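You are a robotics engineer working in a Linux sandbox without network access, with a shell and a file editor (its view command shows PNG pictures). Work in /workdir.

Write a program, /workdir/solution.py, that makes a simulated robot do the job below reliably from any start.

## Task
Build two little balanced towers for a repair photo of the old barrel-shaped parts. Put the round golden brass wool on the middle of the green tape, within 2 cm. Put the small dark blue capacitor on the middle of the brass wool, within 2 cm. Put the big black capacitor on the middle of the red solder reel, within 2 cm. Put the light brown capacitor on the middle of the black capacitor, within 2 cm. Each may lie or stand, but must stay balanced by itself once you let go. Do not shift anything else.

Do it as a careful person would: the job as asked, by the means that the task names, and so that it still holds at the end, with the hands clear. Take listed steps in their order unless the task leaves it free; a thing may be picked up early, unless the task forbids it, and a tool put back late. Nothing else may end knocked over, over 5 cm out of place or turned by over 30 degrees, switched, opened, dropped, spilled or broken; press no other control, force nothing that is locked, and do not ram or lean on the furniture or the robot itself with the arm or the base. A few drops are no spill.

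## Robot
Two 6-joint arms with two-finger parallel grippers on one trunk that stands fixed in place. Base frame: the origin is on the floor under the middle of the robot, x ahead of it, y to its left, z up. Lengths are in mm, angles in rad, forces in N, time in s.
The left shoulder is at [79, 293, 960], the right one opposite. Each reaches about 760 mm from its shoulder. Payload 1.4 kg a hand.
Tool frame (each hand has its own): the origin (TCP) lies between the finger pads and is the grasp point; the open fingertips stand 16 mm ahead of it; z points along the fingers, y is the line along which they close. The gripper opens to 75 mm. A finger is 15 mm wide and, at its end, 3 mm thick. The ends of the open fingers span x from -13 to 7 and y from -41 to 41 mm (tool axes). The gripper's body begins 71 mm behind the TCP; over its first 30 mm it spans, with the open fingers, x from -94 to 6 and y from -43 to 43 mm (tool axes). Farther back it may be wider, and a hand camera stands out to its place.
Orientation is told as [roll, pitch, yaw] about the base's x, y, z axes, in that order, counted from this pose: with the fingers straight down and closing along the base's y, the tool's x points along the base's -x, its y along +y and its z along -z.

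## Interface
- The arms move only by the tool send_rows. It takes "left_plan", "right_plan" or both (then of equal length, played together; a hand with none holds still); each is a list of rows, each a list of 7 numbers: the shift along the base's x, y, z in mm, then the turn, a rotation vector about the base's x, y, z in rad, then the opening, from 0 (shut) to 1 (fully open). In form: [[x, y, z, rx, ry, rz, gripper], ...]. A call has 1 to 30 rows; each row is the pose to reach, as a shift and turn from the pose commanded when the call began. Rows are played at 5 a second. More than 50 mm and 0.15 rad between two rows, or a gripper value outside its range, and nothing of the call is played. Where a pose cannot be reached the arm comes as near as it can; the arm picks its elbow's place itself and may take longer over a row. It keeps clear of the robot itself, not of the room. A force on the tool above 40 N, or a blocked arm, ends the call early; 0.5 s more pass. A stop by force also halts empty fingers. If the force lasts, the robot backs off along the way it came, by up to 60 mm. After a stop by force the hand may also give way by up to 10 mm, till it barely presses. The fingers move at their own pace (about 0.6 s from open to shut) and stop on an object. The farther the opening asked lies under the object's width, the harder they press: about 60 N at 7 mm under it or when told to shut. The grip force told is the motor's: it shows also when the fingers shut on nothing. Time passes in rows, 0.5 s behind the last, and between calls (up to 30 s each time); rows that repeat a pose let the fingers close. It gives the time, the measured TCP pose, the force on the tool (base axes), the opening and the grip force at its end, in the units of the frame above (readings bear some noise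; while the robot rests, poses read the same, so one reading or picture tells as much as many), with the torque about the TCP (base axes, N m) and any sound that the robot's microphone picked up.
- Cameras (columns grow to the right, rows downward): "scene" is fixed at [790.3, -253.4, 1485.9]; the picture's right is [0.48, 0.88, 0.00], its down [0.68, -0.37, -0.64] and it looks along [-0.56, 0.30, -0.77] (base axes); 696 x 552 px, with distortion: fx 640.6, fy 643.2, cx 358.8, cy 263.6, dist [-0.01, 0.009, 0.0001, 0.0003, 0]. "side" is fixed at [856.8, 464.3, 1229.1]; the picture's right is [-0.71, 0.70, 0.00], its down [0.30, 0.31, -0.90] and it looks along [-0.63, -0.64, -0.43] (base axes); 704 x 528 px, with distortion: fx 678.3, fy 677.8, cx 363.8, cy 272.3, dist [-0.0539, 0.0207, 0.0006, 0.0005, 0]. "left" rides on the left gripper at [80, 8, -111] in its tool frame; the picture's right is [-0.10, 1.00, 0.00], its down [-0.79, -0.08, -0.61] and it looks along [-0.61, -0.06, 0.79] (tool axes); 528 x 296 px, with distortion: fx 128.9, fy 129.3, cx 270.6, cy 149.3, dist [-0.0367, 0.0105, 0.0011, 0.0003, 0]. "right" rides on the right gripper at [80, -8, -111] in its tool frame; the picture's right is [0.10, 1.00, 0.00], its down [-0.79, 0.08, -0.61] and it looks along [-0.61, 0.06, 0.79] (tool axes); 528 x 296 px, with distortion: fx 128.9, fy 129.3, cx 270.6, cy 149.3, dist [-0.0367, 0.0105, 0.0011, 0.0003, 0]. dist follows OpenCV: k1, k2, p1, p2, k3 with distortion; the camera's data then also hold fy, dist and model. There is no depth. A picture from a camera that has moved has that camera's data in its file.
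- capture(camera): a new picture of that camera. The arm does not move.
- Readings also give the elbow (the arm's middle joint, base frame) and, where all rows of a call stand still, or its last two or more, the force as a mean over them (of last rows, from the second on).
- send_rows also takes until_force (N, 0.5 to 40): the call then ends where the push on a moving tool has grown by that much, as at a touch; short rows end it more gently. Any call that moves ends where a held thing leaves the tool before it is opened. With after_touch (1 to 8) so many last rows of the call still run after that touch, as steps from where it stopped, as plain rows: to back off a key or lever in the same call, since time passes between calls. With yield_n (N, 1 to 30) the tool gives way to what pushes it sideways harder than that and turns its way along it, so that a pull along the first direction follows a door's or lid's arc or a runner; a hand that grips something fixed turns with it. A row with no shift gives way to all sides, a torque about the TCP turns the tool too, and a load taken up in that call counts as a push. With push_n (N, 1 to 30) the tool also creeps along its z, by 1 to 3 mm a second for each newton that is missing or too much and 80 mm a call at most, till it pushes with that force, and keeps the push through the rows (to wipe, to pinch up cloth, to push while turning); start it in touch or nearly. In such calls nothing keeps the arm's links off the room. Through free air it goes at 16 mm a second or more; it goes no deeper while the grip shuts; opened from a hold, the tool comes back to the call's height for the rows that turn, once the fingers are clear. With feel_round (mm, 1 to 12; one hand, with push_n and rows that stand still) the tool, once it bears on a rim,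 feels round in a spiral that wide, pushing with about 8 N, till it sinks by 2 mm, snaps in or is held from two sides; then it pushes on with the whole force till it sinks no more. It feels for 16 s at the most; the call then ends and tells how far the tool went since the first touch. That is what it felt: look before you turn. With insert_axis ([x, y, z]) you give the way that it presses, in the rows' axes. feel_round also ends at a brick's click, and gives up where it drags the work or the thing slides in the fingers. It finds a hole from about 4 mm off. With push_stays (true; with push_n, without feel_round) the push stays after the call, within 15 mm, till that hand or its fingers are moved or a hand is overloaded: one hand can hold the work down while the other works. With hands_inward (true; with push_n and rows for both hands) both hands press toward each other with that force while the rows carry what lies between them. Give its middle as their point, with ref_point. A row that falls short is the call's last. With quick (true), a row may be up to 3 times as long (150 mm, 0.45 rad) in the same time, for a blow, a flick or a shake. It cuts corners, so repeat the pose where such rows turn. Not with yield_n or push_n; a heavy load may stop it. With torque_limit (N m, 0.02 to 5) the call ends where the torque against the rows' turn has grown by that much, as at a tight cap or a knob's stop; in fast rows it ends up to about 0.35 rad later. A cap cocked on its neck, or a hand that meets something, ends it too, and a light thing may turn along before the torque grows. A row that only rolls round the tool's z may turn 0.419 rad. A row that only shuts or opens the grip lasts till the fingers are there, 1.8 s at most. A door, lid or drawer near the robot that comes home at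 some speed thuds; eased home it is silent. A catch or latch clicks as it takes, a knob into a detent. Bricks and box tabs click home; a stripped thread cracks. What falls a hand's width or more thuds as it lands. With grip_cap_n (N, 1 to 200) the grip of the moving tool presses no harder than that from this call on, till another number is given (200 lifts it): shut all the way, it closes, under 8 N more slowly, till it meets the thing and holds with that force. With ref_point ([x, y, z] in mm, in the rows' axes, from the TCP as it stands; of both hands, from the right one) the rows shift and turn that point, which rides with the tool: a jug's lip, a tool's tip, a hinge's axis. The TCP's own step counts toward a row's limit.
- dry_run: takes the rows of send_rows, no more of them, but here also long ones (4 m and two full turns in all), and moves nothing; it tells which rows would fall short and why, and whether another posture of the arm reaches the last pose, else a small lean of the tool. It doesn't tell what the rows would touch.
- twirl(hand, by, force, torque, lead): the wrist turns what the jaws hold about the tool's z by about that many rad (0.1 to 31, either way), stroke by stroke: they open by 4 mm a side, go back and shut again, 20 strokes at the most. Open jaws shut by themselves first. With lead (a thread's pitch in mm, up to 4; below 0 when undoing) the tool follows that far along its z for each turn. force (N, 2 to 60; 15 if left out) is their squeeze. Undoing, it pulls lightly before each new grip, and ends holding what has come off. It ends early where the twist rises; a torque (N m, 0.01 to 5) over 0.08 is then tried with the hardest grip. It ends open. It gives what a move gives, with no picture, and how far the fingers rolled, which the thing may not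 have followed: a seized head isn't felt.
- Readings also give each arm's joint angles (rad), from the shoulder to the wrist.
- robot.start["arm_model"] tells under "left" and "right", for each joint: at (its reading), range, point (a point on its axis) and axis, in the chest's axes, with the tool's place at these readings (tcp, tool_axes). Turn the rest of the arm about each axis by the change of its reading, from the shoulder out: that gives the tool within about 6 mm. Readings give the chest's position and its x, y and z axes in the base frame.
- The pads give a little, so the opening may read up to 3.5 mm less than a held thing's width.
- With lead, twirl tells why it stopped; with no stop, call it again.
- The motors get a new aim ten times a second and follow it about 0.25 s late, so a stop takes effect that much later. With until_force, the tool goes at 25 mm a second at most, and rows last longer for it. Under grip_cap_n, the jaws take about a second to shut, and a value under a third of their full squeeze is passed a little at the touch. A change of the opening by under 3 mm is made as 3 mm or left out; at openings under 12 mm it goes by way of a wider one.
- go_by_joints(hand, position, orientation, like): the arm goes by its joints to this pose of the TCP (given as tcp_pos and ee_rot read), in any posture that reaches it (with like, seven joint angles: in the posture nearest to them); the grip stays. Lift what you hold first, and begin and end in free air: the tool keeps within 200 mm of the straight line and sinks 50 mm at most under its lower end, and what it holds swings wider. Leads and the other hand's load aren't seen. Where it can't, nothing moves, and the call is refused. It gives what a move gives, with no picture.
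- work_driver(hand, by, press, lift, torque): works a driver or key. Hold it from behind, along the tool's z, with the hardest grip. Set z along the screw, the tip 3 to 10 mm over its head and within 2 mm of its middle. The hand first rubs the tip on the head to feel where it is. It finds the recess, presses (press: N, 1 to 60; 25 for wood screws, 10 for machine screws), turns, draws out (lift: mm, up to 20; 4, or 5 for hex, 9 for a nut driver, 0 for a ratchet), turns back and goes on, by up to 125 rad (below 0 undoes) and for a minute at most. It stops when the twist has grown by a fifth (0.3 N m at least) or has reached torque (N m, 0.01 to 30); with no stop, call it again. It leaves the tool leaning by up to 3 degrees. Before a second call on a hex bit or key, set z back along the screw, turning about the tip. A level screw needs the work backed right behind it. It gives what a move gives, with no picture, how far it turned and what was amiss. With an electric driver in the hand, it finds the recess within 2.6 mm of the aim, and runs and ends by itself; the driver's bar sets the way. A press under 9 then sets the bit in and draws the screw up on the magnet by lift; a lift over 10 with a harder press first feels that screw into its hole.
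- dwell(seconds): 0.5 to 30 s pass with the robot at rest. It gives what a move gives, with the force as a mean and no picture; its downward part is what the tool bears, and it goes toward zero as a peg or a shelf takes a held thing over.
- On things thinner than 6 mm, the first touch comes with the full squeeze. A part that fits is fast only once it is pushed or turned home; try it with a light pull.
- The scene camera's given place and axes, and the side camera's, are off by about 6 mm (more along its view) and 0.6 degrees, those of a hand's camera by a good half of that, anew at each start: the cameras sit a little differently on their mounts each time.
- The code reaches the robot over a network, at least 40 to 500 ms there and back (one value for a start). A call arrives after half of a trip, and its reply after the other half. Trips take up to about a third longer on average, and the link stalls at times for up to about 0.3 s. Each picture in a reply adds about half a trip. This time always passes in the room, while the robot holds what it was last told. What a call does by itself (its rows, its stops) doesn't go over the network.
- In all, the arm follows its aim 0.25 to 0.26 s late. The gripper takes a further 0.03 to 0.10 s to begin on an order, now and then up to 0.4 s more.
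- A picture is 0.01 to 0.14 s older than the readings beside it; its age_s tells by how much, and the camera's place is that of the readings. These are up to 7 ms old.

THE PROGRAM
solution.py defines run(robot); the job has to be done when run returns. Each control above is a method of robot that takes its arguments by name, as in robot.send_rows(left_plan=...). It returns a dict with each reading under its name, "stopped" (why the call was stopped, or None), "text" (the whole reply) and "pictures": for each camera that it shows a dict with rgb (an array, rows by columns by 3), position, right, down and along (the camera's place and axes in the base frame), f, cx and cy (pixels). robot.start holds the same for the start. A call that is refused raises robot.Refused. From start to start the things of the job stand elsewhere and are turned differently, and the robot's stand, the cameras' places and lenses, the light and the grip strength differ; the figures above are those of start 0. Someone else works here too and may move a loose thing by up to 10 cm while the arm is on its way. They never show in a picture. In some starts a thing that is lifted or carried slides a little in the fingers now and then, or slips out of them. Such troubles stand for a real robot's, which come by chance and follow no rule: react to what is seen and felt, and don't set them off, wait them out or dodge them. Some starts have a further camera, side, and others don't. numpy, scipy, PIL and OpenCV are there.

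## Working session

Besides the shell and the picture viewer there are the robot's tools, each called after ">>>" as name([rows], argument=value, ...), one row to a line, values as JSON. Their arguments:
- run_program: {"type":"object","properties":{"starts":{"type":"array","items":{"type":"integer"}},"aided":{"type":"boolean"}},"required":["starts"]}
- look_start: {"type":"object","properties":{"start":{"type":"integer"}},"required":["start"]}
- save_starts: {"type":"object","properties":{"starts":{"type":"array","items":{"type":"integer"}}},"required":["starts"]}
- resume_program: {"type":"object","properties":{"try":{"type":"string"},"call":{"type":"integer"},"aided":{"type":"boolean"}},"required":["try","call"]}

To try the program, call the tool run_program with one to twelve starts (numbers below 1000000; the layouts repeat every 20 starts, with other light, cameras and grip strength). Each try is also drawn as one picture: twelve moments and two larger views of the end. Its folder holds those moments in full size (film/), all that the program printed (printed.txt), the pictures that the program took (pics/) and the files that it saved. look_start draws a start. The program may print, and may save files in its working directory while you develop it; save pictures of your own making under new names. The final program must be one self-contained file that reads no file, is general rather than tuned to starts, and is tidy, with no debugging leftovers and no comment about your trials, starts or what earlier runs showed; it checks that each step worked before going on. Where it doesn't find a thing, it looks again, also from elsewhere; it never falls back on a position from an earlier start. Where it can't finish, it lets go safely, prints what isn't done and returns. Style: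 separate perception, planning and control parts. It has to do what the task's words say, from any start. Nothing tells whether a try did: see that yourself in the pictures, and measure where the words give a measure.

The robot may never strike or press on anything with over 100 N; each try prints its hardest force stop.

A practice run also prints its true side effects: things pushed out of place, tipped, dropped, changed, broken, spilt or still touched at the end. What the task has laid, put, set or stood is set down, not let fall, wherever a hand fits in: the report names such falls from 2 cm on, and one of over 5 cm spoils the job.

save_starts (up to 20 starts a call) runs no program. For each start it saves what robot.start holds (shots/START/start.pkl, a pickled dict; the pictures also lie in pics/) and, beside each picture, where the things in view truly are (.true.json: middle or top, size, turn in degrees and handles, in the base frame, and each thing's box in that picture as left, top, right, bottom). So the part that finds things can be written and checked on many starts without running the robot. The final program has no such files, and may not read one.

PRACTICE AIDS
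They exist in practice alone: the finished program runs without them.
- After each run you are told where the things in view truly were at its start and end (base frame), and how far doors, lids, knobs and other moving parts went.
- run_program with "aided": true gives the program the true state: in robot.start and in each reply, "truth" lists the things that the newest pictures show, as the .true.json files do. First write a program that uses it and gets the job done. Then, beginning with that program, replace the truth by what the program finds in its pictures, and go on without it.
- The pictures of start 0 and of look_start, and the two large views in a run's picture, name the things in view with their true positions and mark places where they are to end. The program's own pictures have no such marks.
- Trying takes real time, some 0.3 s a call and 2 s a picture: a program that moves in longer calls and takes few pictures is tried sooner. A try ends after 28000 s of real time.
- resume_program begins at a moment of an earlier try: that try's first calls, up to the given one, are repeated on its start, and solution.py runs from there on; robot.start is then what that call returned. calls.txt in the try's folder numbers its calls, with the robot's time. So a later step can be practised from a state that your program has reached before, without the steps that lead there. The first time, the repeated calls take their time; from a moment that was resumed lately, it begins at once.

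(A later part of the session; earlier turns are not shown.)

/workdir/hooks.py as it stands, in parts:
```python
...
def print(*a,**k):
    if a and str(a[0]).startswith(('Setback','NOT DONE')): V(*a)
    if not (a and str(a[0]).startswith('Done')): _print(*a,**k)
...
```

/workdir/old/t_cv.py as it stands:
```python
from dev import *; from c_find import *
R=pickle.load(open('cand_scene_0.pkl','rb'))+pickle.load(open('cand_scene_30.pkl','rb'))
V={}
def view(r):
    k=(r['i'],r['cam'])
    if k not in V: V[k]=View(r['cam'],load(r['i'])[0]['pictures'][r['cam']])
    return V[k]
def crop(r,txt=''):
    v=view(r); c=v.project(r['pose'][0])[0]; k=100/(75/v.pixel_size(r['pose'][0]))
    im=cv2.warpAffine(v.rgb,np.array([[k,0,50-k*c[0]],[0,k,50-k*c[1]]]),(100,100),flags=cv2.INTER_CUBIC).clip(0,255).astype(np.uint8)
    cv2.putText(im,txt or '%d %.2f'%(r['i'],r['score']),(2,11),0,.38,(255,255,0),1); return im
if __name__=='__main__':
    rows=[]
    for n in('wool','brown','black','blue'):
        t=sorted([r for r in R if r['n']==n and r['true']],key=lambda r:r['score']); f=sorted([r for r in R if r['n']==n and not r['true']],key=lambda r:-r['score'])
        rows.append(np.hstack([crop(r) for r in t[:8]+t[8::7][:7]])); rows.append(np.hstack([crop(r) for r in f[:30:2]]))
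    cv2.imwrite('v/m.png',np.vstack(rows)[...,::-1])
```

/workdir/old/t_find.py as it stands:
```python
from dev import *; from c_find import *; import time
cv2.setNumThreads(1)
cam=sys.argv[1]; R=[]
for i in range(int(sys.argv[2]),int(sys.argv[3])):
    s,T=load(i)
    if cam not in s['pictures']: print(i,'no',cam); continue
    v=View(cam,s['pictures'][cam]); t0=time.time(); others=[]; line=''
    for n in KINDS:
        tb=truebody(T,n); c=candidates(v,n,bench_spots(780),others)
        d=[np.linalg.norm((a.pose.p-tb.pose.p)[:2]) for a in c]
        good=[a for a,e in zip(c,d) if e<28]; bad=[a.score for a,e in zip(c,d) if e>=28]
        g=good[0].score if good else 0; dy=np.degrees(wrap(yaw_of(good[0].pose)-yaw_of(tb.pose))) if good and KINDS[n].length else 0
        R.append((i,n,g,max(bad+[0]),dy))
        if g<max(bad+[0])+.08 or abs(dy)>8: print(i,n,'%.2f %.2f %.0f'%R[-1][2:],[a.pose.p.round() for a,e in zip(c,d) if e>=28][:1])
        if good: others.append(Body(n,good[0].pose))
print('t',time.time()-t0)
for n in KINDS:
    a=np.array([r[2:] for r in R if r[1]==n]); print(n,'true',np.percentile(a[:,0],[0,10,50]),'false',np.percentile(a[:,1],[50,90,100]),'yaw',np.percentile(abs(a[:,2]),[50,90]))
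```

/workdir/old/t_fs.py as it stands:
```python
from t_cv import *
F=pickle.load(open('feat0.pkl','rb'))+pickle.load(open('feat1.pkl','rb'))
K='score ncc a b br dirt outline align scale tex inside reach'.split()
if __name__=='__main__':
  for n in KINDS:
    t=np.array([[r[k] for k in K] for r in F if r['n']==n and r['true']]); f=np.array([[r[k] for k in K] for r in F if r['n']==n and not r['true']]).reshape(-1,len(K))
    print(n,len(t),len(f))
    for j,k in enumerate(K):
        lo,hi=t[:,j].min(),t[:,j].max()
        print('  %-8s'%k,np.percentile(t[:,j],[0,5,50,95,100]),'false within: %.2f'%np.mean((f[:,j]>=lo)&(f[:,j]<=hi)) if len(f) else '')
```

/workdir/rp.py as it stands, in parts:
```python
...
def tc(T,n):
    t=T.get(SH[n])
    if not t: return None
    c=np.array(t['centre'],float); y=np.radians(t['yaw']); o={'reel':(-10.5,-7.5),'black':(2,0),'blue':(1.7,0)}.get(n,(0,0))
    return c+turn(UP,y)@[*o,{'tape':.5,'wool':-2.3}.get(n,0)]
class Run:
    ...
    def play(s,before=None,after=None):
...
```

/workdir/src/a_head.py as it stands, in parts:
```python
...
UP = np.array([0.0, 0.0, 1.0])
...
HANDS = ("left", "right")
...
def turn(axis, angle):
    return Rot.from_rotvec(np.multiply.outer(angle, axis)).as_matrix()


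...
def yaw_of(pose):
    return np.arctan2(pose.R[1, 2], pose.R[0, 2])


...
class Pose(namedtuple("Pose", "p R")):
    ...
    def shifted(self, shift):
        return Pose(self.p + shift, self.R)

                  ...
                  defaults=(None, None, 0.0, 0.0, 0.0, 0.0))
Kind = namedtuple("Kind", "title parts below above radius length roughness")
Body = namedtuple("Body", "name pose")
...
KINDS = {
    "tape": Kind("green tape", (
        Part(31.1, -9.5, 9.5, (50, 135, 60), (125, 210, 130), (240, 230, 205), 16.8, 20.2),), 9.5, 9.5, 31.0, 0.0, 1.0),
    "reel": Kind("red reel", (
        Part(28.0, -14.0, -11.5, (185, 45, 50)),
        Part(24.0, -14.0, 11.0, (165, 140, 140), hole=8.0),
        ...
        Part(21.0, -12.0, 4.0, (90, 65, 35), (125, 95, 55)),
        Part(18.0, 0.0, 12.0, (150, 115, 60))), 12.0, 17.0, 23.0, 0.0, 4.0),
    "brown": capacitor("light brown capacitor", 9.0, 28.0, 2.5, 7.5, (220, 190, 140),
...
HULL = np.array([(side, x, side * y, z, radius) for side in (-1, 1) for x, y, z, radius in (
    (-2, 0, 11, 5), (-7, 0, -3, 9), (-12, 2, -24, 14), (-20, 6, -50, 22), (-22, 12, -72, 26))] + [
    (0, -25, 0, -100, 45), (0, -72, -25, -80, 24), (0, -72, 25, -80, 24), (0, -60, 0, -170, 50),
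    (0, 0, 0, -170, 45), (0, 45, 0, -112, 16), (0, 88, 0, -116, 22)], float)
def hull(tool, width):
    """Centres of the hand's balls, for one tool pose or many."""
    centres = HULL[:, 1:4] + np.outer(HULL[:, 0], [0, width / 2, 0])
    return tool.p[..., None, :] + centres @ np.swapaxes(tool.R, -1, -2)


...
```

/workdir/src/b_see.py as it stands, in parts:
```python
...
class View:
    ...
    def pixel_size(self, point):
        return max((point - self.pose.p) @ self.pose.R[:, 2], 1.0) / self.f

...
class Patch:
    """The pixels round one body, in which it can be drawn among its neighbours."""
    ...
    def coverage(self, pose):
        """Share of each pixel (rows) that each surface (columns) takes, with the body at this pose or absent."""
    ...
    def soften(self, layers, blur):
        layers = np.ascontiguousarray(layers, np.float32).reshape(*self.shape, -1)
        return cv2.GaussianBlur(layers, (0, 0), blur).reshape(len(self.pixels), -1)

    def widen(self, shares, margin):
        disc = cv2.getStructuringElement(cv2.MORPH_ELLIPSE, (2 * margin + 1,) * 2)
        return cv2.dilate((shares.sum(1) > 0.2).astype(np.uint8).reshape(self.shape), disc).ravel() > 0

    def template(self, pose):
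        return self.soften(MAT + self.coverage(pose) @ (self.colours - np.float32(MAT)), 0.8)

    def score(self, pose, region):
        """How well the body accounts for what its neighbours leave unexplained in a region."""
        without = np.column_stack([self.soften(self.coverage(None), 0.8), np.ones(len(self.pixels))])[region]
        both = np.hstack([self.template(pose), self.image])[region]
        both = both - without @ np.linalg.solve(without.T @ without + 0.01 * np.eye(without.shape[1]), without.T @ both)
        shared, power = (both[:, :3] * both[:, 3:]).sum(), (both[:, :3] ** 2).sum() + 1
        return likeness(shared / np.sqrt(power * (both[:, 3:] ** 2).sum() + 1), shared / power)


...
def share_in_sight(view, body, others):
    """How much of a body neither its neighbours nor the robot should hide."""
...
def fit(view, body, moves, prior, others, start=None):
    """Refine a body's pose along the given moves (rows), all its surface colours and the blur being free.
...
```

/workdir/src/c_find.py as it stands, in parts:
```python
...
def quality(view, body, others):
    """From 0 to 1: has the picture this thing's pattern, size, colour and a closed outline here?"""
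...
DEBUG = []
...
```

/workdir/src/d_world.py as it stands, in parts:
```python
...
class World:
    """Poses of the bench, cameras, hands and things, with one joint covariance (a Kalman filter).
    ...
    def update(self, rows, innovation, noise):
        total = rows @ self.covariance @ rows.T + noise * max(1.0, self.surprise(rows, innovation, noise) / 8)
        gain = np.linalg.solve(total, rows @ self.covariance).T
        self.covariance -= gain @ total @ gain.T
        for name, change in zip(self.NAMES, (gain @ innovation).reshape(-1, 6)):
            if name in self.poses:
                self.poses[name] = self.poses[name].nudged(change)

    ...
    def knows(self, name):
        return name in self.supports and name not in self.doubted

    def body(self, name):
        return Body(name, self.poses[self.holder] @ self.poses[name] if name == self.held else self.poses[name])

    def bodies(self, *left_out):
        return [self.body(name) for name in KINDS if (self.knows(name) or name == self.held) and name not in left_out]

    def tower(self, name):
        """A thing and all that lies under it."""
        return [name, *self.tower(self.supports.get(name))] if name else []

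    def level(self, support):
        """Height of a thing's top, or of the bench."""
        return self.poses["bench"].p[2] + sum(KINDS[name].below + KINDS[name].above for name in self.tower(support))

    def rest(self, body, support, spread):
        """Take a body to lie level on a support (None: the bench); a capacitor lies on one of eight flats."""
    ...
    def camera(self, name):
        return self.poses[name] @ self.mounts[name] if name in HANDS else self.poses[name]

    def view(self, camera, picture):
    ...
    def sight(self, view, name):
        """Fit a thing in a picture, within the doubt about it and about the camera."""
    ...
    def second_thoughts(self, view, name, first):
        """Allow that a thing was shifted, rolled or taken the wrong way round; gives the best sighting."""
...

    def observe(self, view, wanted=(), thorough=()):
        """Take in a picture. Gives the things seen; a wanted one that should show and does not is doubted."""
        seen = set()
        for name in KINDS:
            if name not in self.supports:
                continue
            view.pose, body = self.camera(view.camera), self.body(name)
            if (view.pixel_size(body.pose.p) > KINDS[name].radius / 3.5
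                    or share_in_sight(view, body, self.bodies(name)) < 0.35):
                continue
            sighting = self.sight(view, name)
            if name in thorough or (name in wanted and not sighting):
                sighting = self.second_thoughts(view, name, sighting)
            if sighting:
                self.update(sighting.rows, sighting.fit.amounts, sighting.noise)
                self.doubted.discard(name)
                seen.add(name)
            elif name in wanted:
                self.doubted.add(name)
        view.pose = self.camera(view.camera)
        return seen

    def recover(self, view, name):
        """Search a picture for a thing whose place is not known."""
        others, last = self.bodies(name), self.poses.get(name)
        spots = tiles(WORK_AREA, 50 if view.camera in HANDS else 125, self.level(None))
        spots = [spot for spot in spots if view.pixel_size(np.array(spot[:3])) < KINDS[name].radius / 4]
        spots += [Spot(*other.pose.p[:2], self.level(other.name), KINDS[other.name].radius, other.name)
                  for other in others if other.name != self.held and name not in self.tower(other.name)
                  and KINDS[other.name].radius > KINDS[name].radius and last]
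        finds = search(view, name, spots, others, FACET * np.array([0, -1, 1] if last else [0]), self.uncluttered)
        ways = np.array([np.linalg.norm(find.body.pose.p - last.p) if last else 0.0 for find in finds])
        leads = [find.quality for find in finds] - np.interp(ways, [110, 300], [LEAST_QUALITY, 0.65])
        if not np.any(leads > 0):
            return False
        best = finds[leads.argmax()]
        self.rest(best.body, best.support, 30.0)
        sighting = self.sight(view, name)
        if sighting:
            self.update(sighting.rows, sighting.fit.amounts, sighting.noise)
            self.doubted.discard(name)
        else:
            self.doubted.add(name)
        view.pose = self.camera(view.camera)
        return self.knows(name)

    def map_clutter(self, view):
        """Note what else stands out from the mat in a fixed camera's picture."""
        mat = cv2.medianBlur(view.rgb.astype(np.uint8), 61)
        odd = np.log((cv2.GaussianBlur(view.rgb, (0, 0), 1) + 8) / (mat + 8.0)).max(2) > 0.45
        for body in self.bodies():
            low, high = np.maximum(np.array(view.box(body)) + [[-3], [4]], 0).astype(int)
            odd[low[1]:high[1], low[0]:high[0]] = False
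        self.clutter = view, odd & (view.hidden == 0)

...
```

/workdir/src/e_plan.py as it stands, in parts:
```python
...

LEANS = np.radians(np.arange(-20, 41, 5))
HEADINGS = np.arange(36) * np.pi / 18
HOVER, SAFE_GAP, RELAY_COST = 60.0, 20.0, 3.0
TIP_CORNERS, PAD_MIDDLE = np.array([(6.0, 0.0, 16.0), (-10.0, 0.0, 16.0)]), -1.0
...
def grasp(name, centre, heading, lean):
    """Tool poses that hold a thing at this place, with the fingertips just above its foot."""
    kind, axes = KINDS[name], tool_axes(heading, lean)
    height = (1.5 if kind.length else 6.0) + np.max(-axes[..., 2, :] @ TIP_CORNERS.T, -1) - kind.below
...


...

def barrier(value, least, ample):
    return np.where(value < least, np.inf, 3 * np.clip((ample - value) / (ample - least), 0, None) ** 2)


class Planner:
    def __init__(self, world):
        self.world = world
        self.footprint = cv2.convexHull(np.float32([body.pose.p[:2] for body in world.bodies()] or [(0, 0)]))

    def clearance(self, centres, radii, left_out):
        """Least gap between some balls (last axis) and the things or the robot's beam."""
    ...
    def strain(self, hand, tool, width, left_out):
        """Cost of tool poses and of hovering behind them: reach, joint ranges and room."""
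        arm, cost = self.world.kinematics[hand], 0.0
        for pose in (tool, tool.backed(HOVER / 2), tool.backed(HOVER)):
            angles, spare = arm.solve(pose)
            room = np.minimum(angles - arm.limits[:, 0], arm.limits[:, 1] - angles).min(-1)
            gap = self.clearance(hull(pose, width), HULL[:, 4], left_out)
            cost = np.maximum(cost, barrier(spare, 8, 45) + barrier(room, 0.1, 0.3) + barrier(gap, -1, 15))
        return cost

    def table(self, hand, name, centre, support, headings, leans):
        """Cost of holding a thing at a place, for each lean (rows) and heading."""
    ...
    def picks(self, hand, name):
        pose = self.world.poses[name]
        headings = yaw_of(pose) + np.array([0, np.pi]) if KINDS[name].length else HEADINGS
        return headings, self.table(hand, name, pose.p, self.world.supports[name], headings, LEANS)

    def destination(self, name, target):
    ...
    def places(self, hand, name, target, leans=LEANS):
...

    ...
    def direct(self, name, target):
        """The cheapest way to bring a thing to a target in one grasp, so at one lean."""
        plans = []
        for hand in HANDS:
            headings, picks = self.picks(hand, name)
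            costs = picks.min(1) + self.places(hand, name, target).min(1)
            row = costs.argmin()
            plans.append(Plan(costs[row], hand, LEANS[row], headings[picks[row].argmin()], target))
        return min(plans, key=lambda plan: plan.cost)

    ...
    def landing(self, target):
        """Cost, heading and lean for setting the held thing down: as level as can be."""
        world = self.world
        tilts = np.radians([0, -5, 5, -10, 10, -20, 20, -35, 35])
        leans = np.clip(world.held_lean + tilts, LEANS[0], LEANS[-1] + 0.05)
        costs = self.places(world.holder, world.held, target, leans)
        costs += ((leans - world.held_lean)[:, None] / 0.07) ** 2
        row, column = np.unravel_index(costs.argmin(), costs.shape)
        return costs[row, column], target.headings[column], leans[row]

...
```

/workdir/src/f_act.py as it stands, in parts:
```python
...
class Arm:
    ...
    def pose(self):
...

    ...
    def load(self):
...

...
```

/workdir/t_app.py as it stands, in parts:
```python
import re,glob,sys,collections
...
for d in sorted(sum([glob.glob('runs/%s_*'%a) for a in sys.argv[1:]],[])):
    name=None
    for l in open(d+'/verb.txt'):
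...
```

```bash
cd /workdir; sed -i 's/    name=None$/    name=None; sc={}/' t_app.py; sed -i '0,/    name=None; sc={}/s//    name=None; sc={}/' t_app.py; python3 t_app.py 013 014
```

```text
('black', 'pick', 0, 'black') 11 tried 11 score low [0.91 0.93 0.94] med 0.95  sur max 2
('black', 'pick', 1, 'black') 11 tried 11 score low [0.81 0.92 0.92] med 0.93  sur max 3
('black', 'pick', 2, 'black') 11 tried 11 score low [0.72 0.89 0.9 ] med 0.92  sur max 1
('black', 'put', 0, 'reel') 11 tried 11 score low [0.7  0.72 0.73] med 0.78  sur max 3
('black', 'put', 1, 'reel') 11 tried 11 score low [0.64 0.65 0.65] med 0.69  sur max 10
('black', 'put', 2, 'reel') 11 tried 11 score low [0.49 0.58 0.6 ] med 0.61  sur max 18
('black', 'put', 3, 'reel') 11 tried 11 score low [0.48 0.49 0.51] med 0.60  sur max 8
('blue', 'pick', 0, 'blue') 11 tried 11 score low [0.86 0.9  0.9 ] med 0.95  sur max 8
('blue', 'pick', 1, 'blue') 11 tried 11 score low [0.84 0.89 0.9 ] med 0.94  sur max 3
('blue', 'pick', 2, 'blue') 11 tried 11 score low [0.74 0.81 0.84] med 0.91  sur max 3
('blue', 'put', 0, 'tape') 11 tried 11 score low [0.18 0.36 0.4 ] med 0.70  sur max 5
('blue', 'put', 0, 'wool') 11 tried 11 score low [0.39 0.45 0.45] med 0.50  sur max 3
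('blue', 'put', 1, 'tape') 11 tried 11 score low [0.73 0.74 0.75] med 0.78  sur max 14
('blue', 'put', 1, 'wool') 11 tried 11 score low [0.37 0.41 0.42] med 0.49  sur max 2
('blue', 'put', 2, 'tape') 11 tried 11 score low [0.71 0.73 0.75] med 0.76  sur max 18
('blue', 'put', 2, 'wool') 11 tried 11 score low [0.39 0.39 0.4 ] med 0.49  sur max 2
('blue', 'put', 3, 'tape') 11 tried 11 score low [0.71 0.73 0.74] med 0.75  sur max 11
('blue', 'put', 3, 'wool') 11 tried 11 score low [0.4  0.41 0.42] med 0.50  sur max 2
('brown', 'pick', 0, 'brown') 11 tried 11 score low [0.79 0.81 0.89] med 0.92  sur max 4
('brown', 'pick', 1, 'brown') 11 tried 11 score low [0.79 0.82 0.83] med 0.88  sur max 3
('brown', 'pick', 2, 'brown') 11 tried 11 score low [0.66 0.74 0.75] med 0.80  sur max 4
('brown', 'put', 0, 'black') 11 tried 11 score low [0.62 0.8  0.82] med 0.87  sur max 7
('brown', 'put', 0, 'reel') 11 tried 11 score low [0.61 0.65 0.65] med 0.70  sur max 4
('brown', 'put', 1, 'black') 11 tried 11 score low [0.57 0.66 0.77] med 0.82  sur max 7
('brown', 'put', 1, 'reel') 11 tried 11 score low [0.51 0.56 0.61] med 0.68  sur max 5
('brown', 'put', 2, 'black') 11 tried 11 score low [0.51 0.6  0.62] med 0.72  sur max 4
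('brown', 'put', 2, 'reel') 11 tried 11 score low [0.53 0.54 0.59] med 0.64  sur max 9
('brown', 'put', 3, 'black') 11 tried 11 score low [0.18 0.2  0.32] med 0.42  sur max 5
('brown', 'put', 3, 'reel') 11 tried 11 score low [0.5  0.53 0.57] med 0.61  sur max 2
('wool', 'pick', 0, 'wool') 13 tried 13 score low [-0.    0.4   0.43] med 0.54  sur max 4
('wool', 'pick', 1, 'wool') 13 tried 13 score low [-0.    0.3   0.46] med 0.53  sur max 4
('wool', 'pick', 2, 'wool') 12 tried 12 score low [-0.    0.34  0.44] med 0.51  sur max 2
('wool', 'put', 0, 'tape') 11 tried 11 score low [0.8  0.81 0.82] med 0.83  sur max 7
('wool', 'put', 1, 'tape') 11 tried 11 score low [0.74 0.75 0.8 ] med 0.81  sur max 2
('wool', 'put', 2, 'tape') 11 tried 11 score low [0.46 0.54 0.65] med 0.73  sur max 7
('wool', 'put', 3, 'tape') 11 tried 11 score low [0.05 0.09 0.11] med 0.24  sur max 4
```

```bash
cd /workdir; cat rp.py dev.py t_fs.py t_smoke.py crop.py
```

```text
import sys,glob,pickle,json; sys.path.insert(0,'src')
from dev import SH,picfiles
import d_world
from d_world import *
np.set_printoptions(precision=1,suppress=True,linewidth=200)
def tc(T,n):
    t=T.get(SH[n])
    if not t: return None
    c=np.array(t['centre'],float); y=np.radians(t['yaw']); o={'reel':(-10.5,-7.5),'black':(2,0),'blue':(1.7,0)}.get(n,(0,0))
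    return c+turn(UP,y)@[*o,{'tape':.5,'wool':-2.3}.get(n,0)]
class Run:
    def __init__(s,d):
        s.d=d; s.L,s.EV=pickle.load(open(d+'/log.pkl','rb')); s.PF=picfiles(d); s.T=[]; T={}
        for k,kw,r in s.L:
            T=dict(T); T.update({t['name']:t for t in r.get('truth') or []}); s.T.append(T)
    def pic(s,i,cam):
        f=s.PF[i] if i else f'{s.d}/pics/000_{cam}.png'
        return dict(s.L[i][2]['pictures'][cam],rgb=cv2.imread(f)[...,::-1].copy())
    def play(s,before=None,after=None):
        w=None; v=None
        for e in s.EV:
            name,a,i,m=e
            if w is None: w=World(s.L[0][2])
            if before and before(s,w,v,e): continue
            r=None
            if name=='follow':
                if i: w.follow(a[0],s.L[i][2])
            elif name=='view': w.mounts={h:Pose(*p) for h,p in m.items()}; v=w.view(a[0],s.pic(i,a[0]))
            elif name in('observe','recover','map_clutter'): r=getattr(w,name)(v,*a[1:])
            elif hasattr(w,name): getattr(w,name)(*a)
            if after: after(s,w,v,e,r)
import sys; sys.path.insert(0,'src')
import pickle,json,glob,numpy as np,cv2
np.set_printoptions(precision=2,suppress=True,linewidth=200)
SH={'tape':'insulating tape','reel':'reel of solder wire','wool':'brass wool','black':'big black capacitor','blue':'dark blue capacitor','brown':'bulged brown capacitor'}
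def load(i):
    s=pickle.load(open(f'shots/{i}/start.pkl','rb')); T={}
    for f in glob.glob(f'shots/{i}/pics/*.true.json'):
        for t in json.load(open(f))['things']: T[t['name']]=t
    return s,T
def tpose(T,n):
    t=T[SH[n]]; c=np.array(t['centre'],float); y=np.radians(t['yaw']); cs,sn=np.cos(y),np.sin(y)
    off={'reel':(-10.5,-7.5),'black':(2,0),'blue':(1.7,0),'brown':(0,0)}.get(n,(0,0))
    c[:2]+=[cs*off[0]-sn*off[1],sn*off[0]+cs*off[1]]
    c[2]+={'tape':.5,'wool':-2.3}.get(n,0)
    return c,y
def sheet(ims,path,cols=4,w=480):
    ims=[cv2.resize(np.clip(i,0,255).astype(np.uint8),(w,w//3),interpolation=cv2.INTER_NEAREST) for i in ims]
    while len(ims)%cols: ims.append(ims[0]*0)
    cv2.imwrite(path,np.vstack([np.hstack(ims[i:i+cols]) for i in range(0,len(ims),cols)])[...,::-1])
def truebody(T,n):
    from a_head import Pose,lying,KINDS
    from b_see import Body
    c,y=tpose(T,n)
    if T[SH[n]]['foot_top_z'][0]==780: c[2]=780+KINDS[n].below
    return Body(n,Pose(c,lying(y) if KINDS[n].length else np.eye(3)))
def picfiles(run):
    import os
    fs=sorted([f for f in glob.glob(f'{run}/pics/*.png') if not os.path.basename(f).startswith('000')],key=lambda f:int(os.path.basename(f).split('_')[0]))
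    cs=[int(l.split()[0]) for l in open(f'{run}/calls.txt') if 'capture' in l]
    assert len(fs)==len(cs),(len(fs),len(cs))
    return dict(zip(cs,fs))
from dev import *
R=sum([pickle.load(open(f,'rb')) for f in glob.glob(f'cand_{sys.argv[1]}_*.pkl')],[])
for n in 'tape reel wool brown black blue'.split():
    t=sorted([r for r in R if r['n']==n and r['true'] and r['f']],key=lambda r:r['q']); f=sorted([r for r in R if r['n']==n and not r['true']],key=lambda r:-r['q'])
    print(n,len(t),'true',np.array([r['q'] for r in t[:6]]),'false',np.array([r['q'] for r in f[:6]]),'flipped',sum(abs(r['dy'])>2 for r in t))
    print('   ',np.percentile([r['f'] for r in t],[0,50,100],axis=0).T.round(2).tolist())
    for r in t[:1]+f[:2]:
        if r['f']: print('     ',r['true'],r['i'],r['pose'][0].round(),np.array(r['f']))
import sys,pickle,time
import solution as S
from solution import *
st=pickle.load(open(f'shots/{sys.argv[1]}/start.pkl','rb'))
S.LOG.append(0)
w=World(st); t=time.time()
v=w.view('scene',st['pictures']['scene'])
for n in KINDS: print(n,w.recover(v,n),w.poses.get(n) and w.poses[n].p,'%.1f'%(time.time()-t))
w.map_clutter(v); p=Planner(w)
for h in HANDS: print(p.parks(h,v)[0].p)
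for n,s in STEPS:
    t=time.time(); r=p.plan(n,s); print('%.1f'%(time.time()-t))
print('\n'.join(VERB))
import sys,cv2,glob,numpy as np
from dev import picfiles
run=sys.argv[1]; ims=[]; PF=picfiles(run)
for c in sys.argv[2:]:
    f=PF[int(c)]; im=cv2.imread(f)
    im=im[60:240,170:370]; im=(255*(im/255.)**0.7).astype(np.uint8)
    im=cv2.resize(im,None,fx=2.4,fy=2.4,interpolation=cv2.INTER_CUBIC); cv2.putText(im,c,(5,20),0,0.7,(0,255,255),2); ims.append(im)
while len(ims)%3: ims.append(ims[0]*0)
cv2.imwrite('v/m.png',np.vstack([np.hstack(ims[i:i+3]) for i in range(0,len(ims),3)]))
```

```bash
cd /workdir; cat > t_map.py <<'E'
import sys,pickle; sys.path.insert(0,'src')
from e_plan import *
import e_plan
st=pickle.load(open('shots/0/start.pkl','rb')); w=World(st); p=Planner(w)
def m(name,skews,leans):
    print(name,np.degrees(skews),np.degrees(leans[[0,-1]]))
    ys=range(-350,351,50); print('     ',' '.join('%4d'%y for y in ys))
    for x in range(200,741,45):
        row=[]
        for y in ys:
            ok=0
            for yaw in np.arange(10)*np.pi/10:
                hs=(yaw+np.array([0,np.pi])[:,None]+skews).ravel()
                ok+=min(p.table(h,name,np.array([x,y,789.]),None,hs,leans).min() for h in HANDS)<np.inf
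            row.append(ok)
        print('%5d'%x,' '.join('%4s'%('.' if r==10 else r) for r in row))
m('brown',np.zeros(1),LEANS)
m('brown',np.radians([0,-25,25]),LEANS)
m('brown',np.radians([0,-25,25]),np.radians(np.arange(-20,51,5)))
E
OMP_NUM_THREADS=1 python3 t_map.py
```

```text
brown [0.] [-20.  40.]
      -350 -300 -250 -200 -150 -100  -50    0   50  100  150  200  250  300  350
  200    7    7    7    7    7    7    7    7    7    7    7    7    7    7    7
  245    .    .    .    .    .    .    .    .    .    .    .    .    .    .    .
  290    .    .    .    .    .    .    .    .    .    .    .    .    .    .    .
  335    .    .    .    .    .    .    .    .    .    .    .    .    .    .    .
  380    .    .    .    .    .    .    .    .    .    .    .    .    .    .    .
  425    .    .    .    .    .    .    .    .    .    .    .    .    .    .    .
  470    .    .    .    .    .    .    .    .    .    .    .    .    .    .    .
  515    .    .    .    .    .    .    .    .    .    .    .    .    .    .    .
  560    .    .    .    .    9    9    .    .    .    9    9    .    .    .    .
  605    8    9    8    8    7    7    7    7    7    7    7    8    8    9    8
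  650    6    7    6    6    5    5    3    0    3    5    5    6    6    7    6
  695    3    3    3    2    1    0    0    0    0    0    1    2    3    3    3
  740    0    0    0    0    0    0    0    0    0    0    0    0    0    0    0
brown [  0. -25.  25.] [-20.  40.]
      -350 -300 -250 -200 -150 -100  -50    0   50  100  150  200  250  300  350
  200    9    9    9    9    9    9    9    9    9    9    9    9    9    9    9
  245    .    .    .    .    .    .    .    .    .    .    .    .    .    .    .
  290    .    .    .    .    .    .    .    .    .    .    .    .    .    .    .
  335    .    .    .    .    .    .    .    .    .    .    .    .    .    .    .
  380    .    .    .    .    .    .    .    .    .    .    .    .    .    .    .
  425    .    .    .    .    .    .    .    .    .    .    .    .    .    .    .
  470    .    .    .    .    .    .    .    .    .    .    .    .    .    .    .
  515    .    .    .    .    .    .    .    .    .    .    .    .    .    .    .
  560    .    .    .    .    .    .    .    .    .    .    .    .    .    .    .
  605    .    .    .    .    .    9    .    .    .    9    .    .    .    .    .
  650    9    9    9    8    8    7    6    0    6    7    8    8    9    9    9
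  695    6    7    6    6    3    0    0    0    0    0    3    6    6    7    6
  740    0    0    0    0    0    0    0    0    0    0    0    0    0    0    0
brown [  0. -25.  25.] [-20.  50.]
      -350 -300 -250 -200 -150 -100  -50    0   50  100  150  200  250  300  350
  200    9    9    9    9    9    9    9    9    9    9    9    9    9    9    9
  245    .    .    .    .    .    .    .    .    .    .    .    .    .    .    .
  290    .    .    .    .    .    .    .    .    .    .    .    .    .    .    .
  335    .    .    .    .    .    .    .    .    .    .    .    .    .    .    .
  380    .    .    .    .    .    .    .    .    .    .    .    .    .    .    .
  425    .    .    .    .    .    .    .    .    .    .    .    .    .    .    .
  470    .    .    .    .    .    .    .    .    .    .    .    .    .    .    .
  515    .    .    .    .    .    .    .    .    .    .    .    .    .    .    .
  560    .    .    .    .    .    .    .    .    .    .    .    .    .    .    .
  605    .    .    .    .    .    .    .    .    .    .    .    .    .    .    .
  650    .    9    .    .    9    9    .    9    .    9    9    .    .    9    .
  695    8    9    8    8    7    7    5    0    5    7    7    8    8    9    8
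  740    5    5    5    4    0    0    0    0    0    0    0    4    5    5    5
```

```bash
cd /workdir; cat > t_open.py <<'E'
import sys,glob,pickle; sys.path.insert(0,'src')
from rp import *
for a in sys.argv[1:]:
  for d in sorted(glob.glob('runs/%s_*'%a)):
    L,EV=pickle.load(open(d+'/log.pkl','rb')); out=[]
    for e in EV:
        if e[0] in('let_go','take'):
            i=e[2]
            while L[i][0]!='send_rows': i-=1
            h='left' if 'left_plan' in L[i][1] else 'right'
            j=i-1
            while h+'_plan' not in L[j][1]: j-=1
            hd=L[i][2][h+'_ee_rot'][2]
            out.append('%s%s'%(e[0][0],(np.array(L[i][2][h+'_tcp_pos'])-L[j][2][h+'_tcp_pos'])@turn(UP,hd)))
    print(d[5:].ljust(12),' '.join(out))
E
python3 t_open.py 013 014; python3 -c "
import pickle;s=pickle.load(open('shots/0/start.pkl','rb'));print(s['arm_model']['left']['range'])"
```

```text
013_start10  t[-1.   0.3 -1.3] l[-0.2  0.3 -0.2] t[ 0.8 -1.5 -0.4] l[0.  0.3 0.5] t[2.  1.  0.1] l[0.2 0.4 0.6] t[ 0.3 -0.2  0. ] l[-2.4 -0.1 -6. ]
013_start11  t[-0.1  0.4 -1. ] l[0.2 0.5 0.4] t[-0.  -0.4 -0.1] l[0.2 0.4 0.7] t[ 0.8  2.2 -0.2] l[0.3 0.1 0.4] t[-0.   1.1 -0.1] l[ 0.2  0.1 -1. ]
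013_start12  t[-0.1  0.1 -0.1] l[-2.4 -0.  -4. ] t[ 0.4 -0.9  0.1] l[-0.5 -0.1 -3.7] t[ 1.1  4.8 -0.2] l[ 0.3  1.1 -0.5] t[-0.3  0.8 -0.2] l[-0.  -0.5  0.8]
013_start13  t[-0.3 -0.3 -0.8] l[-0.6  0.1 -1.7] t[ 0.3 -1.  -0.3] l[-0.8 -0.1 -3.1] t[ 1.1 -0.4 -0.4] l[0.7 2.2 0.4] t[ 0.9  4.  -0.7] l[-0.2  0.4 -1.5]
014_start14  t[-1.   0.2 -2.5] l[-0.2 -0.1 -1.3] t[ 1.2  3.2 -0.3] l[-1.   0.1 -2.7] t[ 0.3 -1.6 -0.1] l[0.3 1.5 1.1] t[0.5 1.5 0. ] l[ 0.5 -0.7  0.9]
014_start15  t[-1.1 -0.2 -1.8] l[-0.1  0.2 -1.3] t[-0.2  1.6 -0.6] l[-0.2  0.7 -1.6] t[ 0.6  0.7 -0.1] l[-0.1 -2.1  0.1] t[ 0.7  2.2 -0.3] l[ 0.4 -0.1 -0.3]
014_start16  t[-0.3  0.6 -3.4] l[0.3 0.4 0.6] t[ 2.1 -1.2  0. ] l[ 0.3 -0.   0.7] t[ 1.1  2.6 -0.6] l[ 0.2  0.2 -0.1] t[-0.1 -4.7 -0.3] l[-1.2  0.1 -2.3]
014_start17  t[ 0.1 -0.9 -0.5] l[ 0.   0.2 -0.5] t[-0.4 -2.5 -0.3] l[ 0.1 -0.1  0.1] t[ 0.5  1.7 -0.5] l[-0.1  1.2 -0.7] t[ 1.7 -1.9 -0.4] l[-1.2 -0.  -4.4]
014_start18  t[-0.2  0.1 -2.3] l[-0.2 -0.  -2.2] t[ 0.6 -3.4 -0.2] l[-0.6 -0.6 -2. ] t[ 0.1 -1.2 -0.3] l[ 0.1 -1.   0.8] t[ 1.2 -3.  -0.5] l[-0.5 -0.2 -1.7]
014_start19  t[ 0.6 -0.5  0.7] l[-0.3 -0.2 -1.7] t[ 0.9  0.2 -0.1] l[-0.1 -0.3 -0.2] t[ 0.   0.6 -0.1] l[ 0.1 -0.3  0.3] t[ 0.3 -0.6  0. ] l[-1.2  0.1 -4. ]
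014_start2   t[ 0.6  0.2 -0.6] l[-2.7 -0.  -5.3] t[1.9 0.5 0. ] l[-0.1  0.8  0.1] t[ 0.5  2.4 -0.2] l[0.5 4.4 0.3] t[ 0.9 -0.2  0.3] l[ 0.   0.  -0.1]
[[-2.58309, 3.01942], [-1.53589, 2.05949], [0.0, 0.0], [0.03491, 3.05433], [-1.53589, 1.53589], [0.03491, 3.10669], [-2.05949, 2.05949]]
```

```bash
cd /workdir; cp -r src old/src_ctx3; python3 - <<'E'
import re
p='src/b_see.py'; s=open(p).read()
old=s[s.index('    def score(self, pose, region):'):s.index('        both = both - without')]
new='''    def score(self, pose, region):
        """How well the body accounts for what its neighbours leave unexplained in a region."""
        blur = max(KINDS[self.name].grain / self.view.pixel_size(pose.p), 0.1)
        without = self.soften(self.coverage(None), np.hypot(0.8, blur))
        without = np.column_stack([without, np.ones(len(without))])[region]
        both = self.soften(np.hstack([self.template(pose), self.image]), blur)[region]
'''
s=s.replace(old,new); open(p,'w').write(s)
p='src/a_head.py'; s=open(p).read()
s=s.replace('"title parts below above radius length roughness")','"title parts below above radius length roughness grain", defaults=(0.0,))')
s=s.replace('12.0, 17.0, 23.0, 0.0, 4.0),','12.0, 17.0, 23.0, 0.0, 4.0, 2.0),')
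open(p,'w').write(s)
E
cat > t_wool.py <<'E'
import sys; sys.path.insert(0,'src')
from rp import *
import b_see
rows=[]
def before(s,w,v,e):
    if e[0]=='observe' and 'wool' in w.supports and w.held!='wool':
        v.pose=w.camera(v.camera); b=w.body('wool'); oth=w.bodies('wool')
        if v.pixel_size(b.pose.p)>23/3.5 or share_in_sight(v,b,oth)<.35: return
        t=tc(s.T[e[2]],'wool'); 
        out=[]
        for g in (0,1.5,2.5,3.5):
            KINDS['wool']=KINDS['wool']._replace(grain=g)
            for d in ([0,0,0],[0,22,0],[-60,0,0]):
                p=b.pose.shifted(d); pt=Patch(v,Body('wool',p),oth); reg=pt.widen(pt.coverage(p)[:,:pt.own],3)&pt.open
                out.append(pt.score(p,reg) if reg.sum()>25 else np.nan)
        KINDS['wool']=KINDS['wool']._replace(grain=0)
        if np.linalg.norm(t-b.pose.p)<15: rows.append((v.camera in HANDS,w.supports['wool'] is not None,*out))
KINDS['wool']=KINDS['wool']._replace(grain=0)
for d in sorted(glob.glob('runs/01[34]_*'))[::2]: Run(d).play(before)
R=np.array(rows,float); np.set_printoptions(precision=2)
for h in (0,1):
  for on in (0,1):
    A=R[(R[:,0]==h)&(R[:,1]==on),2:].reshape(-1,4,3); print('hand',h,'on tape',on,len(A))
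    for g in range(4): print('   ',np.nanpercentile(A[:,g,0],[0,10,50]),np.nanpercentile(A[:,g,1],[50,100]),np.nanpercentile(A[:,g,2],[50,100]))
E
OMP_NUM_THREADS=1 python3 t_wool.py
```

```text
hand 0 on tape 0 7
    [0.6  0.6  0.65] [0.02 0.25] [0.   0.06]
    [0.75 0.76 0.78] [0.03 0.34] [0.   0.06]
    [0.79 0.8  0.82] [0.04 0.38] [0.   0.07]
    [0.81 0.82 0.83] [0.07 0.41] [0.   0.09]
hand 0 on tape 1 24
    [0.02 0.33 0.5 ] [0.   0.05] [-0.    0.03]
    [0.02 0.41 0.63] [0.   0.11] [-0.    0.04]
    [0.   0.45 0.65] [-0.    0.17] [-0.    0.04]
    [0.   0.47 0.62] [-0.    0.25] [-0.    0.05]
hand 1 on tape 0 18
    [0.2  0.27 0.52] [0.1  0.48] [0.05 0.24]
    [0.26 0.34 0.64] [0.13 0.57] [0.06 0.3 ]
    [0.32 0.39 0.72] [0.15 0.64] [0.07 0.35]
    [0.35 0.44 0.77] [0.17 0.69] [0.1 0.4]
hand 1 on tape 1 108
    [0.   0.28 0.46] [-0.    0.35] [-0.    0.38]
    [0.   0.35 0.57] [0.   0.45] [-0.    0.43]
    [0.   0.4  0.63] [0.   0.52] [-0.    0.47]
    [0.   0.43 0.65] [0.   0.57] [-0.    0.49]
```

```bash
cd /workdir; cat t_find.py; (OMP_NUM_THREADS=1 python3 t_find.py scene 0 30 > o1.txt 2>&1 &  OMP_NUM_THREADS=1 python3 t_find.py scene 30 60 > o2.txt 2>&1; wait) ; tail -3 o1.txt o2.txt; python3 t_fs.py scene
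```

```text
from dev import *; import c_find; from c_find import *; import time
cv2.setNumThreads(1)
def start_view(s,cam):
    v=View(cam,s['pictures'][cam])
    for h in HANDS:
        K=Kinematics(s['arm_model'][h],np.array(s['chest position']))
        v.hidden|=v.arm_mask(K,Pose(np.array(s[h+'_tcp_pos']),Rot.from_euler('xyz',s[h+'_ee_rot']).as_matrix()@FINGERS_DOWN),75)
    return v
if __name__=='__main__':
  cam=sys.argv[1]; R=[]
  for i in range(int(sys.argv[2]),int(sys.argv[3])):
    s,T=load(i)
    if cam not in s['pictures']: continue
    c_find.ENOUGH=2; v=start_view(s,cam); others=[]; off=np.zeros(3); t0=time.time()
    for n in KINDS:
        tb=truebody(T,n); c=search(v,n,tiles(WORK_AREA,125,780),others)
        if n=='tape' and c and np.linalg.norm(c[0].body.pose.p-tb.pose.p)<70: off=c[0].body.pose.p-tb.pose.p
        d=[np.linalg.norm((a.body.pose.p-off-tb.pose.p)[:2]) for a in c]
        for a,e in zip(c,d):
            DEBUG.clear(); quality(v,a.body,others)
            R.append(dict(i=i,n=n,cam=cam,pose=tuple(a.body.pose),q=a.quality,f=DEBUG[0] if DEBUG else None,true=e<14,dy=wrap(yaw_of(a.body.pose)-yaw_of(tb.pose))))
        good=[a for a,e in zip(c,d) if e<14]
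        if good: others.append(good[0].body)
        else: print(cam,i,n,'missed',np.round(d),off,share_in_sight(v,tb,[]))
  print(time.time()-t0)
  pickle.dump(R,open(f'cand_{cam}_{sys.argv[2]}.pkl','wb'))
Still running in the background as job /tmp/bash_jobs.1000/029f931f3b3f (pid 4271).
```

```bash
cd /workdir; python3 - <<'E'
p='src/d_world.py'; s=open(p).read()
old=s[s.index('    def observe(self, view, wanted=(), thorough=()):'):s.index('    def recover(self')]
new='''    def accept(self, view, sighting):
        """Take a sighting in. Where a thing is seen, what bears it must be there too."""
        self.update(sighting.rows, sighting.fit.amounts, sighting.noise)
        self.doubted -= set(self.tower(sighting.body.name))
        view.pose = self.camera(view.camera)

    def observe(self, view, wanted=(), thorough=()):
        """Take in a picture. Gives the things seen; a wanted one that should show and does not is doubted."""
        seen = set()
        for name in KINDS:
            if name not in self.supports:
                continue
            body = self.body(name)
            if (view.pixel_size(body.pose.p) > KINDS[name].radius / 3.5
                    or share_in_sight(view, body, self.bodies(name)) < 0.35):
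                continue
            sighting = self.sight(view, name)
            if name in thorough or (name in wanted and not sighting):
                sighting = self.second_thoughts(view, name, sighting)
            if sighting:
                self.accept(view, sighting)
                seen.update(self.tower(name))
            elif name in wanted and name not in seen:
                self.doubted.add(name)
        return seen

'''
s=s.replace(old,new)
old=s[s.index('        self.rest(best.body, best.support, 30.0)'):s.index('    def map_clutter')]
new='''        self.rest(best.body, best.support, 30.0)
        self.doubted.add(name)
        sighting = self.sight(view, name)
        if sighting:
            self.accept(view, sighting)
        return self.knows(name)

'''
s=s.replace(old,new)
open(p,'w').write(s)
E
sleep 200; cat o1.txt o2.txt
```

```text
(no output)
```

```bash
cd /workdir; python3 - <<'E'
p='src/e_plan.py'; s=open(p).read()
def sub(a,b):
    global s
    assert s.count(a)==1,a
    s=s.replace(a,b)
sub("LEANS = np.radians(np.arange(-20, 41, 5))\nHEADINGS = np.arange(36) * np.pi / 18\n",
    "LEANS = np.radians(np.arange(-20, 56, 5))\nHEADINGS = np.arange(36) * np.pi / 18\nSKEWS = np.radians([0, 180, -25, 25, 155, 205])\n")
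sub('''def barrier(value, least, ample):
    return np.where(value < least, np.inf, 3 * np.clip((ample - value) / (ample - least), 0, None) ** 2)
''','''def barrier(value, least, ample):
    return np.where(value < least, np.inf, 3 * np.clip((ample - value) / (ample - least), 0, None) ** 2)


def tilt_cost(tilt):
    """Cost of setting a thing down at another lean than it was taken at."""
    return np.where(np.abs(tilt) < 0.65, (tilt / 0.07) ** 2, np.inf)
''')
sub('''            gap = self.clearance(hull(pose, width), HULL[:, 4], left_out)
''','''            balls = hull(pose, width)
            headroom = (balls[..., 2] - HULL[:, 4])[..., HULL[:, 0] == 0].min(-1) - self.world.level(None)
            gap = np.minimum(self.clearance(balls, HULL[:, 4], left_out), headroom)
''')
sub('''        pose = self.world.poses[name]
        headings = yaw_of(pose) + np.array([0, np.pi]) if KINDS[name].length else HEADINGS
        return headings, self.table(hand, name, pose.p, self.world.supports[name], headings, LEANS)
''','''        """Headings at which to take a thing and their costs. The jaws can square a capacitor that lies askew."""
        pose, headings, costs = self.world.poses[name], HEADINGS, 0.0
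        if KINDS[name].length:
            headings, costs = yaw_of(pose) + SKEWS, 7 * np.abs(np.sin(SKEWS))
        return headings, costs + self.table(hand, name, pose.p, self.world.supports[name], headings, LEANS)
''')
sub('''in one grasp, so at one lean."""''','''in one grasp."""''')
sub('''            costs = picks.min(1) + self.places(hand, name, target).min(1)
''','''            costs = picks.min(1) + (self.places(hand, name, target).min(1) + tilt_cost(LEANS[:, None] - LEANS)).min(1)
''')
sub('''        tilts = np.radians([0, -5, 5, -10, 10, -20, 20, -35, 35])
        leans = np.clip(world.held_lean + tilts, LEANS[0], LEANS[-1] + 0.05)
        costs = self.places(world.holder, world.held, target, leans)
        costs += ((leans - world.held_lean)[:, None] / 0.07) ** 2
''','''        leans = np.append(LEANS, world.held_lean)
        costs = self.places(world.holder, world.held, target, leans) + tilt_cost(leans - world.held_lean)[:, None]
''')
open(p,'w').write(s)
E
sleep 120; cat o1.txt o2.txt; ps aux | grep t_find | head
```

```text
21.329895496368408
30.66883134841919
agent     4414  0.0  0.0   4320  2656 ?        S    19:11   0:00 grep t_find
```

```bash
cd /workdir; python3 t_fs.py scene
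```

```text
tape 60 true [0.65 0.66 0.67 0.77 0.78 0.79] false [0.15 0.15 0.14 0.13 0.12 0.11] flipped 0
    [[0.85, 0.9, 0.94], [-0.28, -0.1, 0.24], [-0.44, -0.13, 0.54], [-0.6, -0.18, 0.52], [0.0, 0.0, 0.0], [3.46, 6.64, 10.38]]
      True 14 [505. -52. 790.] [ 0.87 -0.04  0.54  0.52  0.    7.94]
      False 30 [604. -10. 790.] [0.58 0.85 1.22 0.7  0.   4.88]
      False 29 [ 676. -216.  790.] [ 0.38  0.13 -0.33  0.1   0.    1.48]
reel 82 true [0.03 0.05 0.07 0.08 0.15 0.15] false [0.4  0.29 0.27 0.27 0.22 0.18] flipped 0
    [[0.35, 0.74, 0.88], [-0.43, -0.01, 1.45], [-0.57, 0.02, 0.71], [-0.07, -0.03, 0.02], [0.0, 0.0, 0.0], [0.96, 6.86, 11.72]]
      True 2 [593. 186. 794.] [ 0.35  1.38 -0.46 -0.01  0.    0.96]
      False 42 [ 343. -367.  794.] [ 0.58  0.04 -0.78 -0.04  0.    3.68]
      False 35 [554. 123. 794.] [ 0.38  0.42 -0.49  0.02  0.    3.67]
wool 61 true [0.37 0.47 0.57 0.59 0.62 0.62] false [0.15 0.12 0.09 0.07 0.06 0.05] flipped 0
    [[0.71, 0.79, 0.87], [-0.32, 0.33, 1.03], [-0.13, 0.05, 0.34], [-0.57, 0.01, 0.3], [0.0, 0.0, 0.0], [2.38, 3.52, 5.43]]
      True 52 [319. -74. 792.] [ 0.74  0.98  0.34 -0.54  0.    5.01]
      False 6 [684. 358. 792.] [ 0.44 -0.31 -0.29  1.43  0.    2.88]
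      False 47 [ 262. -293.  792.] [ 0.72  0.48 -1.24  1.32  0.    2.55]
brown 60 true [0.51 0.55 0.55 0.59 0.65 0.65] false [0.37 0.34 0.33 0.31 0.3  0.3 ] flipped 3
    [[0.62, 0.87, 0.96], [-0.49, 0.03, 0.29], [-0.44, 0.1, 0.29], [-0.81, -0.14, 0.97], [0.0, 0.0, 0.0], [4.1, 9.13, 12.72]]
      True 36 [469.  56. 789.] [ 0.83 -0.04 -0.18  0.97  0.   11.54]
      False 34 [ 345. -102.  789.] [ 0.68  0.29 -0.81  0.71  0.    7.31]
      False 25 [593. 191. 789.] [ 0.66  0.35 -0.51  0.99  0.    6.11]
black 70 true [0.58 0.68 0.69 0.7  0.71 0.72] false [0.6  0.59 0.58 0.57 0.54 0.53] flipped 8
    [[0.71, 0.87, 0.96], [-0.36, 0.02, 0.4], [-0.19, 0.03, 0.44], [-0.44, -0.01, 0.57], [0.0, 0.0, 0.03], [1.9, 4.04, 8.6]]
      True 6 [570. 104. 791.] [ 0.8  -0.13  0.11  0.01  0.    1.9 ]
      False 25 [612.  15. 791.] [ 0.66 -0.36 -0.02  0.15  0.16  5.64]
      False 7 [696.  26. 791.] [ 0.6  -0.06  0.06  0.01  0.09  5.71]
blue 61 true [0.54 0.57 0.57 0.59 0.64 0.66] false [0.42 0.35 0.34 0.28 0.26 0.25] flipped 7
    [[0.71, 0.88, 0.96], [-0.44, 0.01, 0.63], [-0.21, 0.0, 0.26], [-0.73, 0.02, 0.91], [0.0, 0.0, 0.68], [2.01, 4.36, 10.45]]
      True 21 [319. -16. 788.] [ 0.82  0.63 -0.02 -0.26  0.    2.15]
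      False 20 [ 351. -242.  788.] [ 0.64 -0.48  0.3  -0.72  0.    3.55]
      False 42 [ 389. -264.  788.] [ 0.85 -0.51  0.   -1.23  0.    3.28]
```

```bash
cd /workdir; cat > t_hq.py <<'E'
import sys; sys.path.insert(0,'src')
from rp import *
import c_find
np.set_printoptions(precision=2)
rows={}
def after(s,w,v,e,r):
    if e[0]=='observe' and v.camera in HANDS and len(e[1])>2 and e[1][1] and e[1][2] and not w.held:
        n=e[1][1][0]
        if n in r:
            c_find.DEBUG.clear(); q=quality(v,w.body(n),w.bodies(n))
            rows.setdefault((n,w.supports[n] is None),[]).append((q,*(c_find.DEBUG[0] if c_find.DEBUG else [np.nan]*6)))
for a in sys.argv[1:]:
  for d in sorted(glob.glob('runs/%s_*'%a)):
    try: Run(d).play(after=after)
    except Exception as x: print(d,repr(x))
for k in sorted(rows):
    R=np.array(rows[k]); R=R[np.argsort(R[:,0])]; print(k,len(R),'q',R[:,0]); print('     ',R[0],R[1])
E
OMP_NUM_THREADS=1 timeout 560 python3 t_hq.py 013 014; python3 - <<'E'
import pickle,glob,numpy as np
R=sum([pickle.load(open(f,'rb')) for f in glob.glob('cand_scene_*.pkl')],[])
for n in 'tape reel wool brown black blue'.split():
    m=[(max([r['q'] for r in R if r['n']==n and r['i']==i and r['true']] or [0])-max([r['q'] for r in R if r['n']==n and r['i']==i and not r['true']] or [0]),i) for i in range(60)]
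    print(n,[(round(float(a),2),b) for a,b in sorted(m)[:4]])
E
```

```text
('black', False) 11 q [0.09 0.14 0.2  0.22 0.29 0.37 0.38 0.41 0.51 0.63 0.7 ]
      [ 0.09  0.78 -0.05  1.86  0.45  0.35  2.09] [0.14 0.45 0.06 1.41 0.21 0.   2.25]
('black', True) 11 q [0.63 0.66 0.74 0.81 0.81 0.83 0.84 0.85 0.86 0.89 0.89]
      [ 0.63  0.94 -0.15  0.05  0.23  0.    1.82] [0.66 0.91 0.1  0.3  0.   0.   1.98]
('blue', False) 11 q [0.   0.25 0.28 0.3  0.3  0.33 0.36 0.39 0.56 0.6  0.65]
      [0.   0.23 0.12 4.52 1.31 0.   1.76] [ 0.25  0.64 -0.03  0.2  -0.9   0.    1.55]
('blue', True) 11 q [0.47 0.54 0.62 0.64 0.71 0.72 0.73 0.85 0.86 0.88 0.92]
      [ 0.47  0.75  0.47  0.1  -0.83  0.    3.11] [ 0.54  0.77  0.27  0.11 -0.78  0.    4.28]
('brown', False) 10 q [0.13 0.15 0.15 0.19 0.43 0.49 0.51 0.53 0.58 0.65]
      [ 0.13  0.22  0.04  0.17 -0.36  0.    3.54] [0.15 0.43 0.62 0.12 0.56 0.   2.68]
('brown', True) 11 q [0.62 0.71 0.73 0.77 0.78 0.79 0.8  0.8  0.84 0.89 0.92]
      [ 0.62  0.87  0.33  0.03 -0.76  0.    6.95] [ 0.71  0.8   0.32 -0.27  0.26  0.    6.55]
('wool', False) 10 q [0.18 0.21 0.3  0.32 0.33 0.39 0.41 0.44 0.49 0.51]
      [ 0.18  0.23  0.01  0.66 -0.14  0.    4.12] [ 0.21  0.27  0.53 -0.09 -0.4   0.    2.42]
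('wool', True) 12 q [0.01 0.17 0.18 0.31 0.33 0.33 0.35 0.39 0.41 0.44 0.52 0.64]
      [ 0.01  0.55  2.96  0.1  -0.21  0.    2.86] [ 0.17  0.6   1.56  0.08 -0.34  0.    2.96]
tape [(0.56, 9), (0.56, 14), (0.58, 20), (0.64, 29)]
reel [(0.39, 42), (0.45, 3), (0.48, 14), (0.5, 35)]
wool [(0.34, 52), (0.44, 42), (0.52, 41), (0.56, 12)]
brown [(0.33, 29), (0.34, 30), (0.35, 36), (0.39, 9)]
black [(0.22, 25), (0.24, 42), (0.25, 54), (0.25, 29)]
blue [(0.34, 18), (0.34, 42), (0.36, 21), (0.36, 59)]
```

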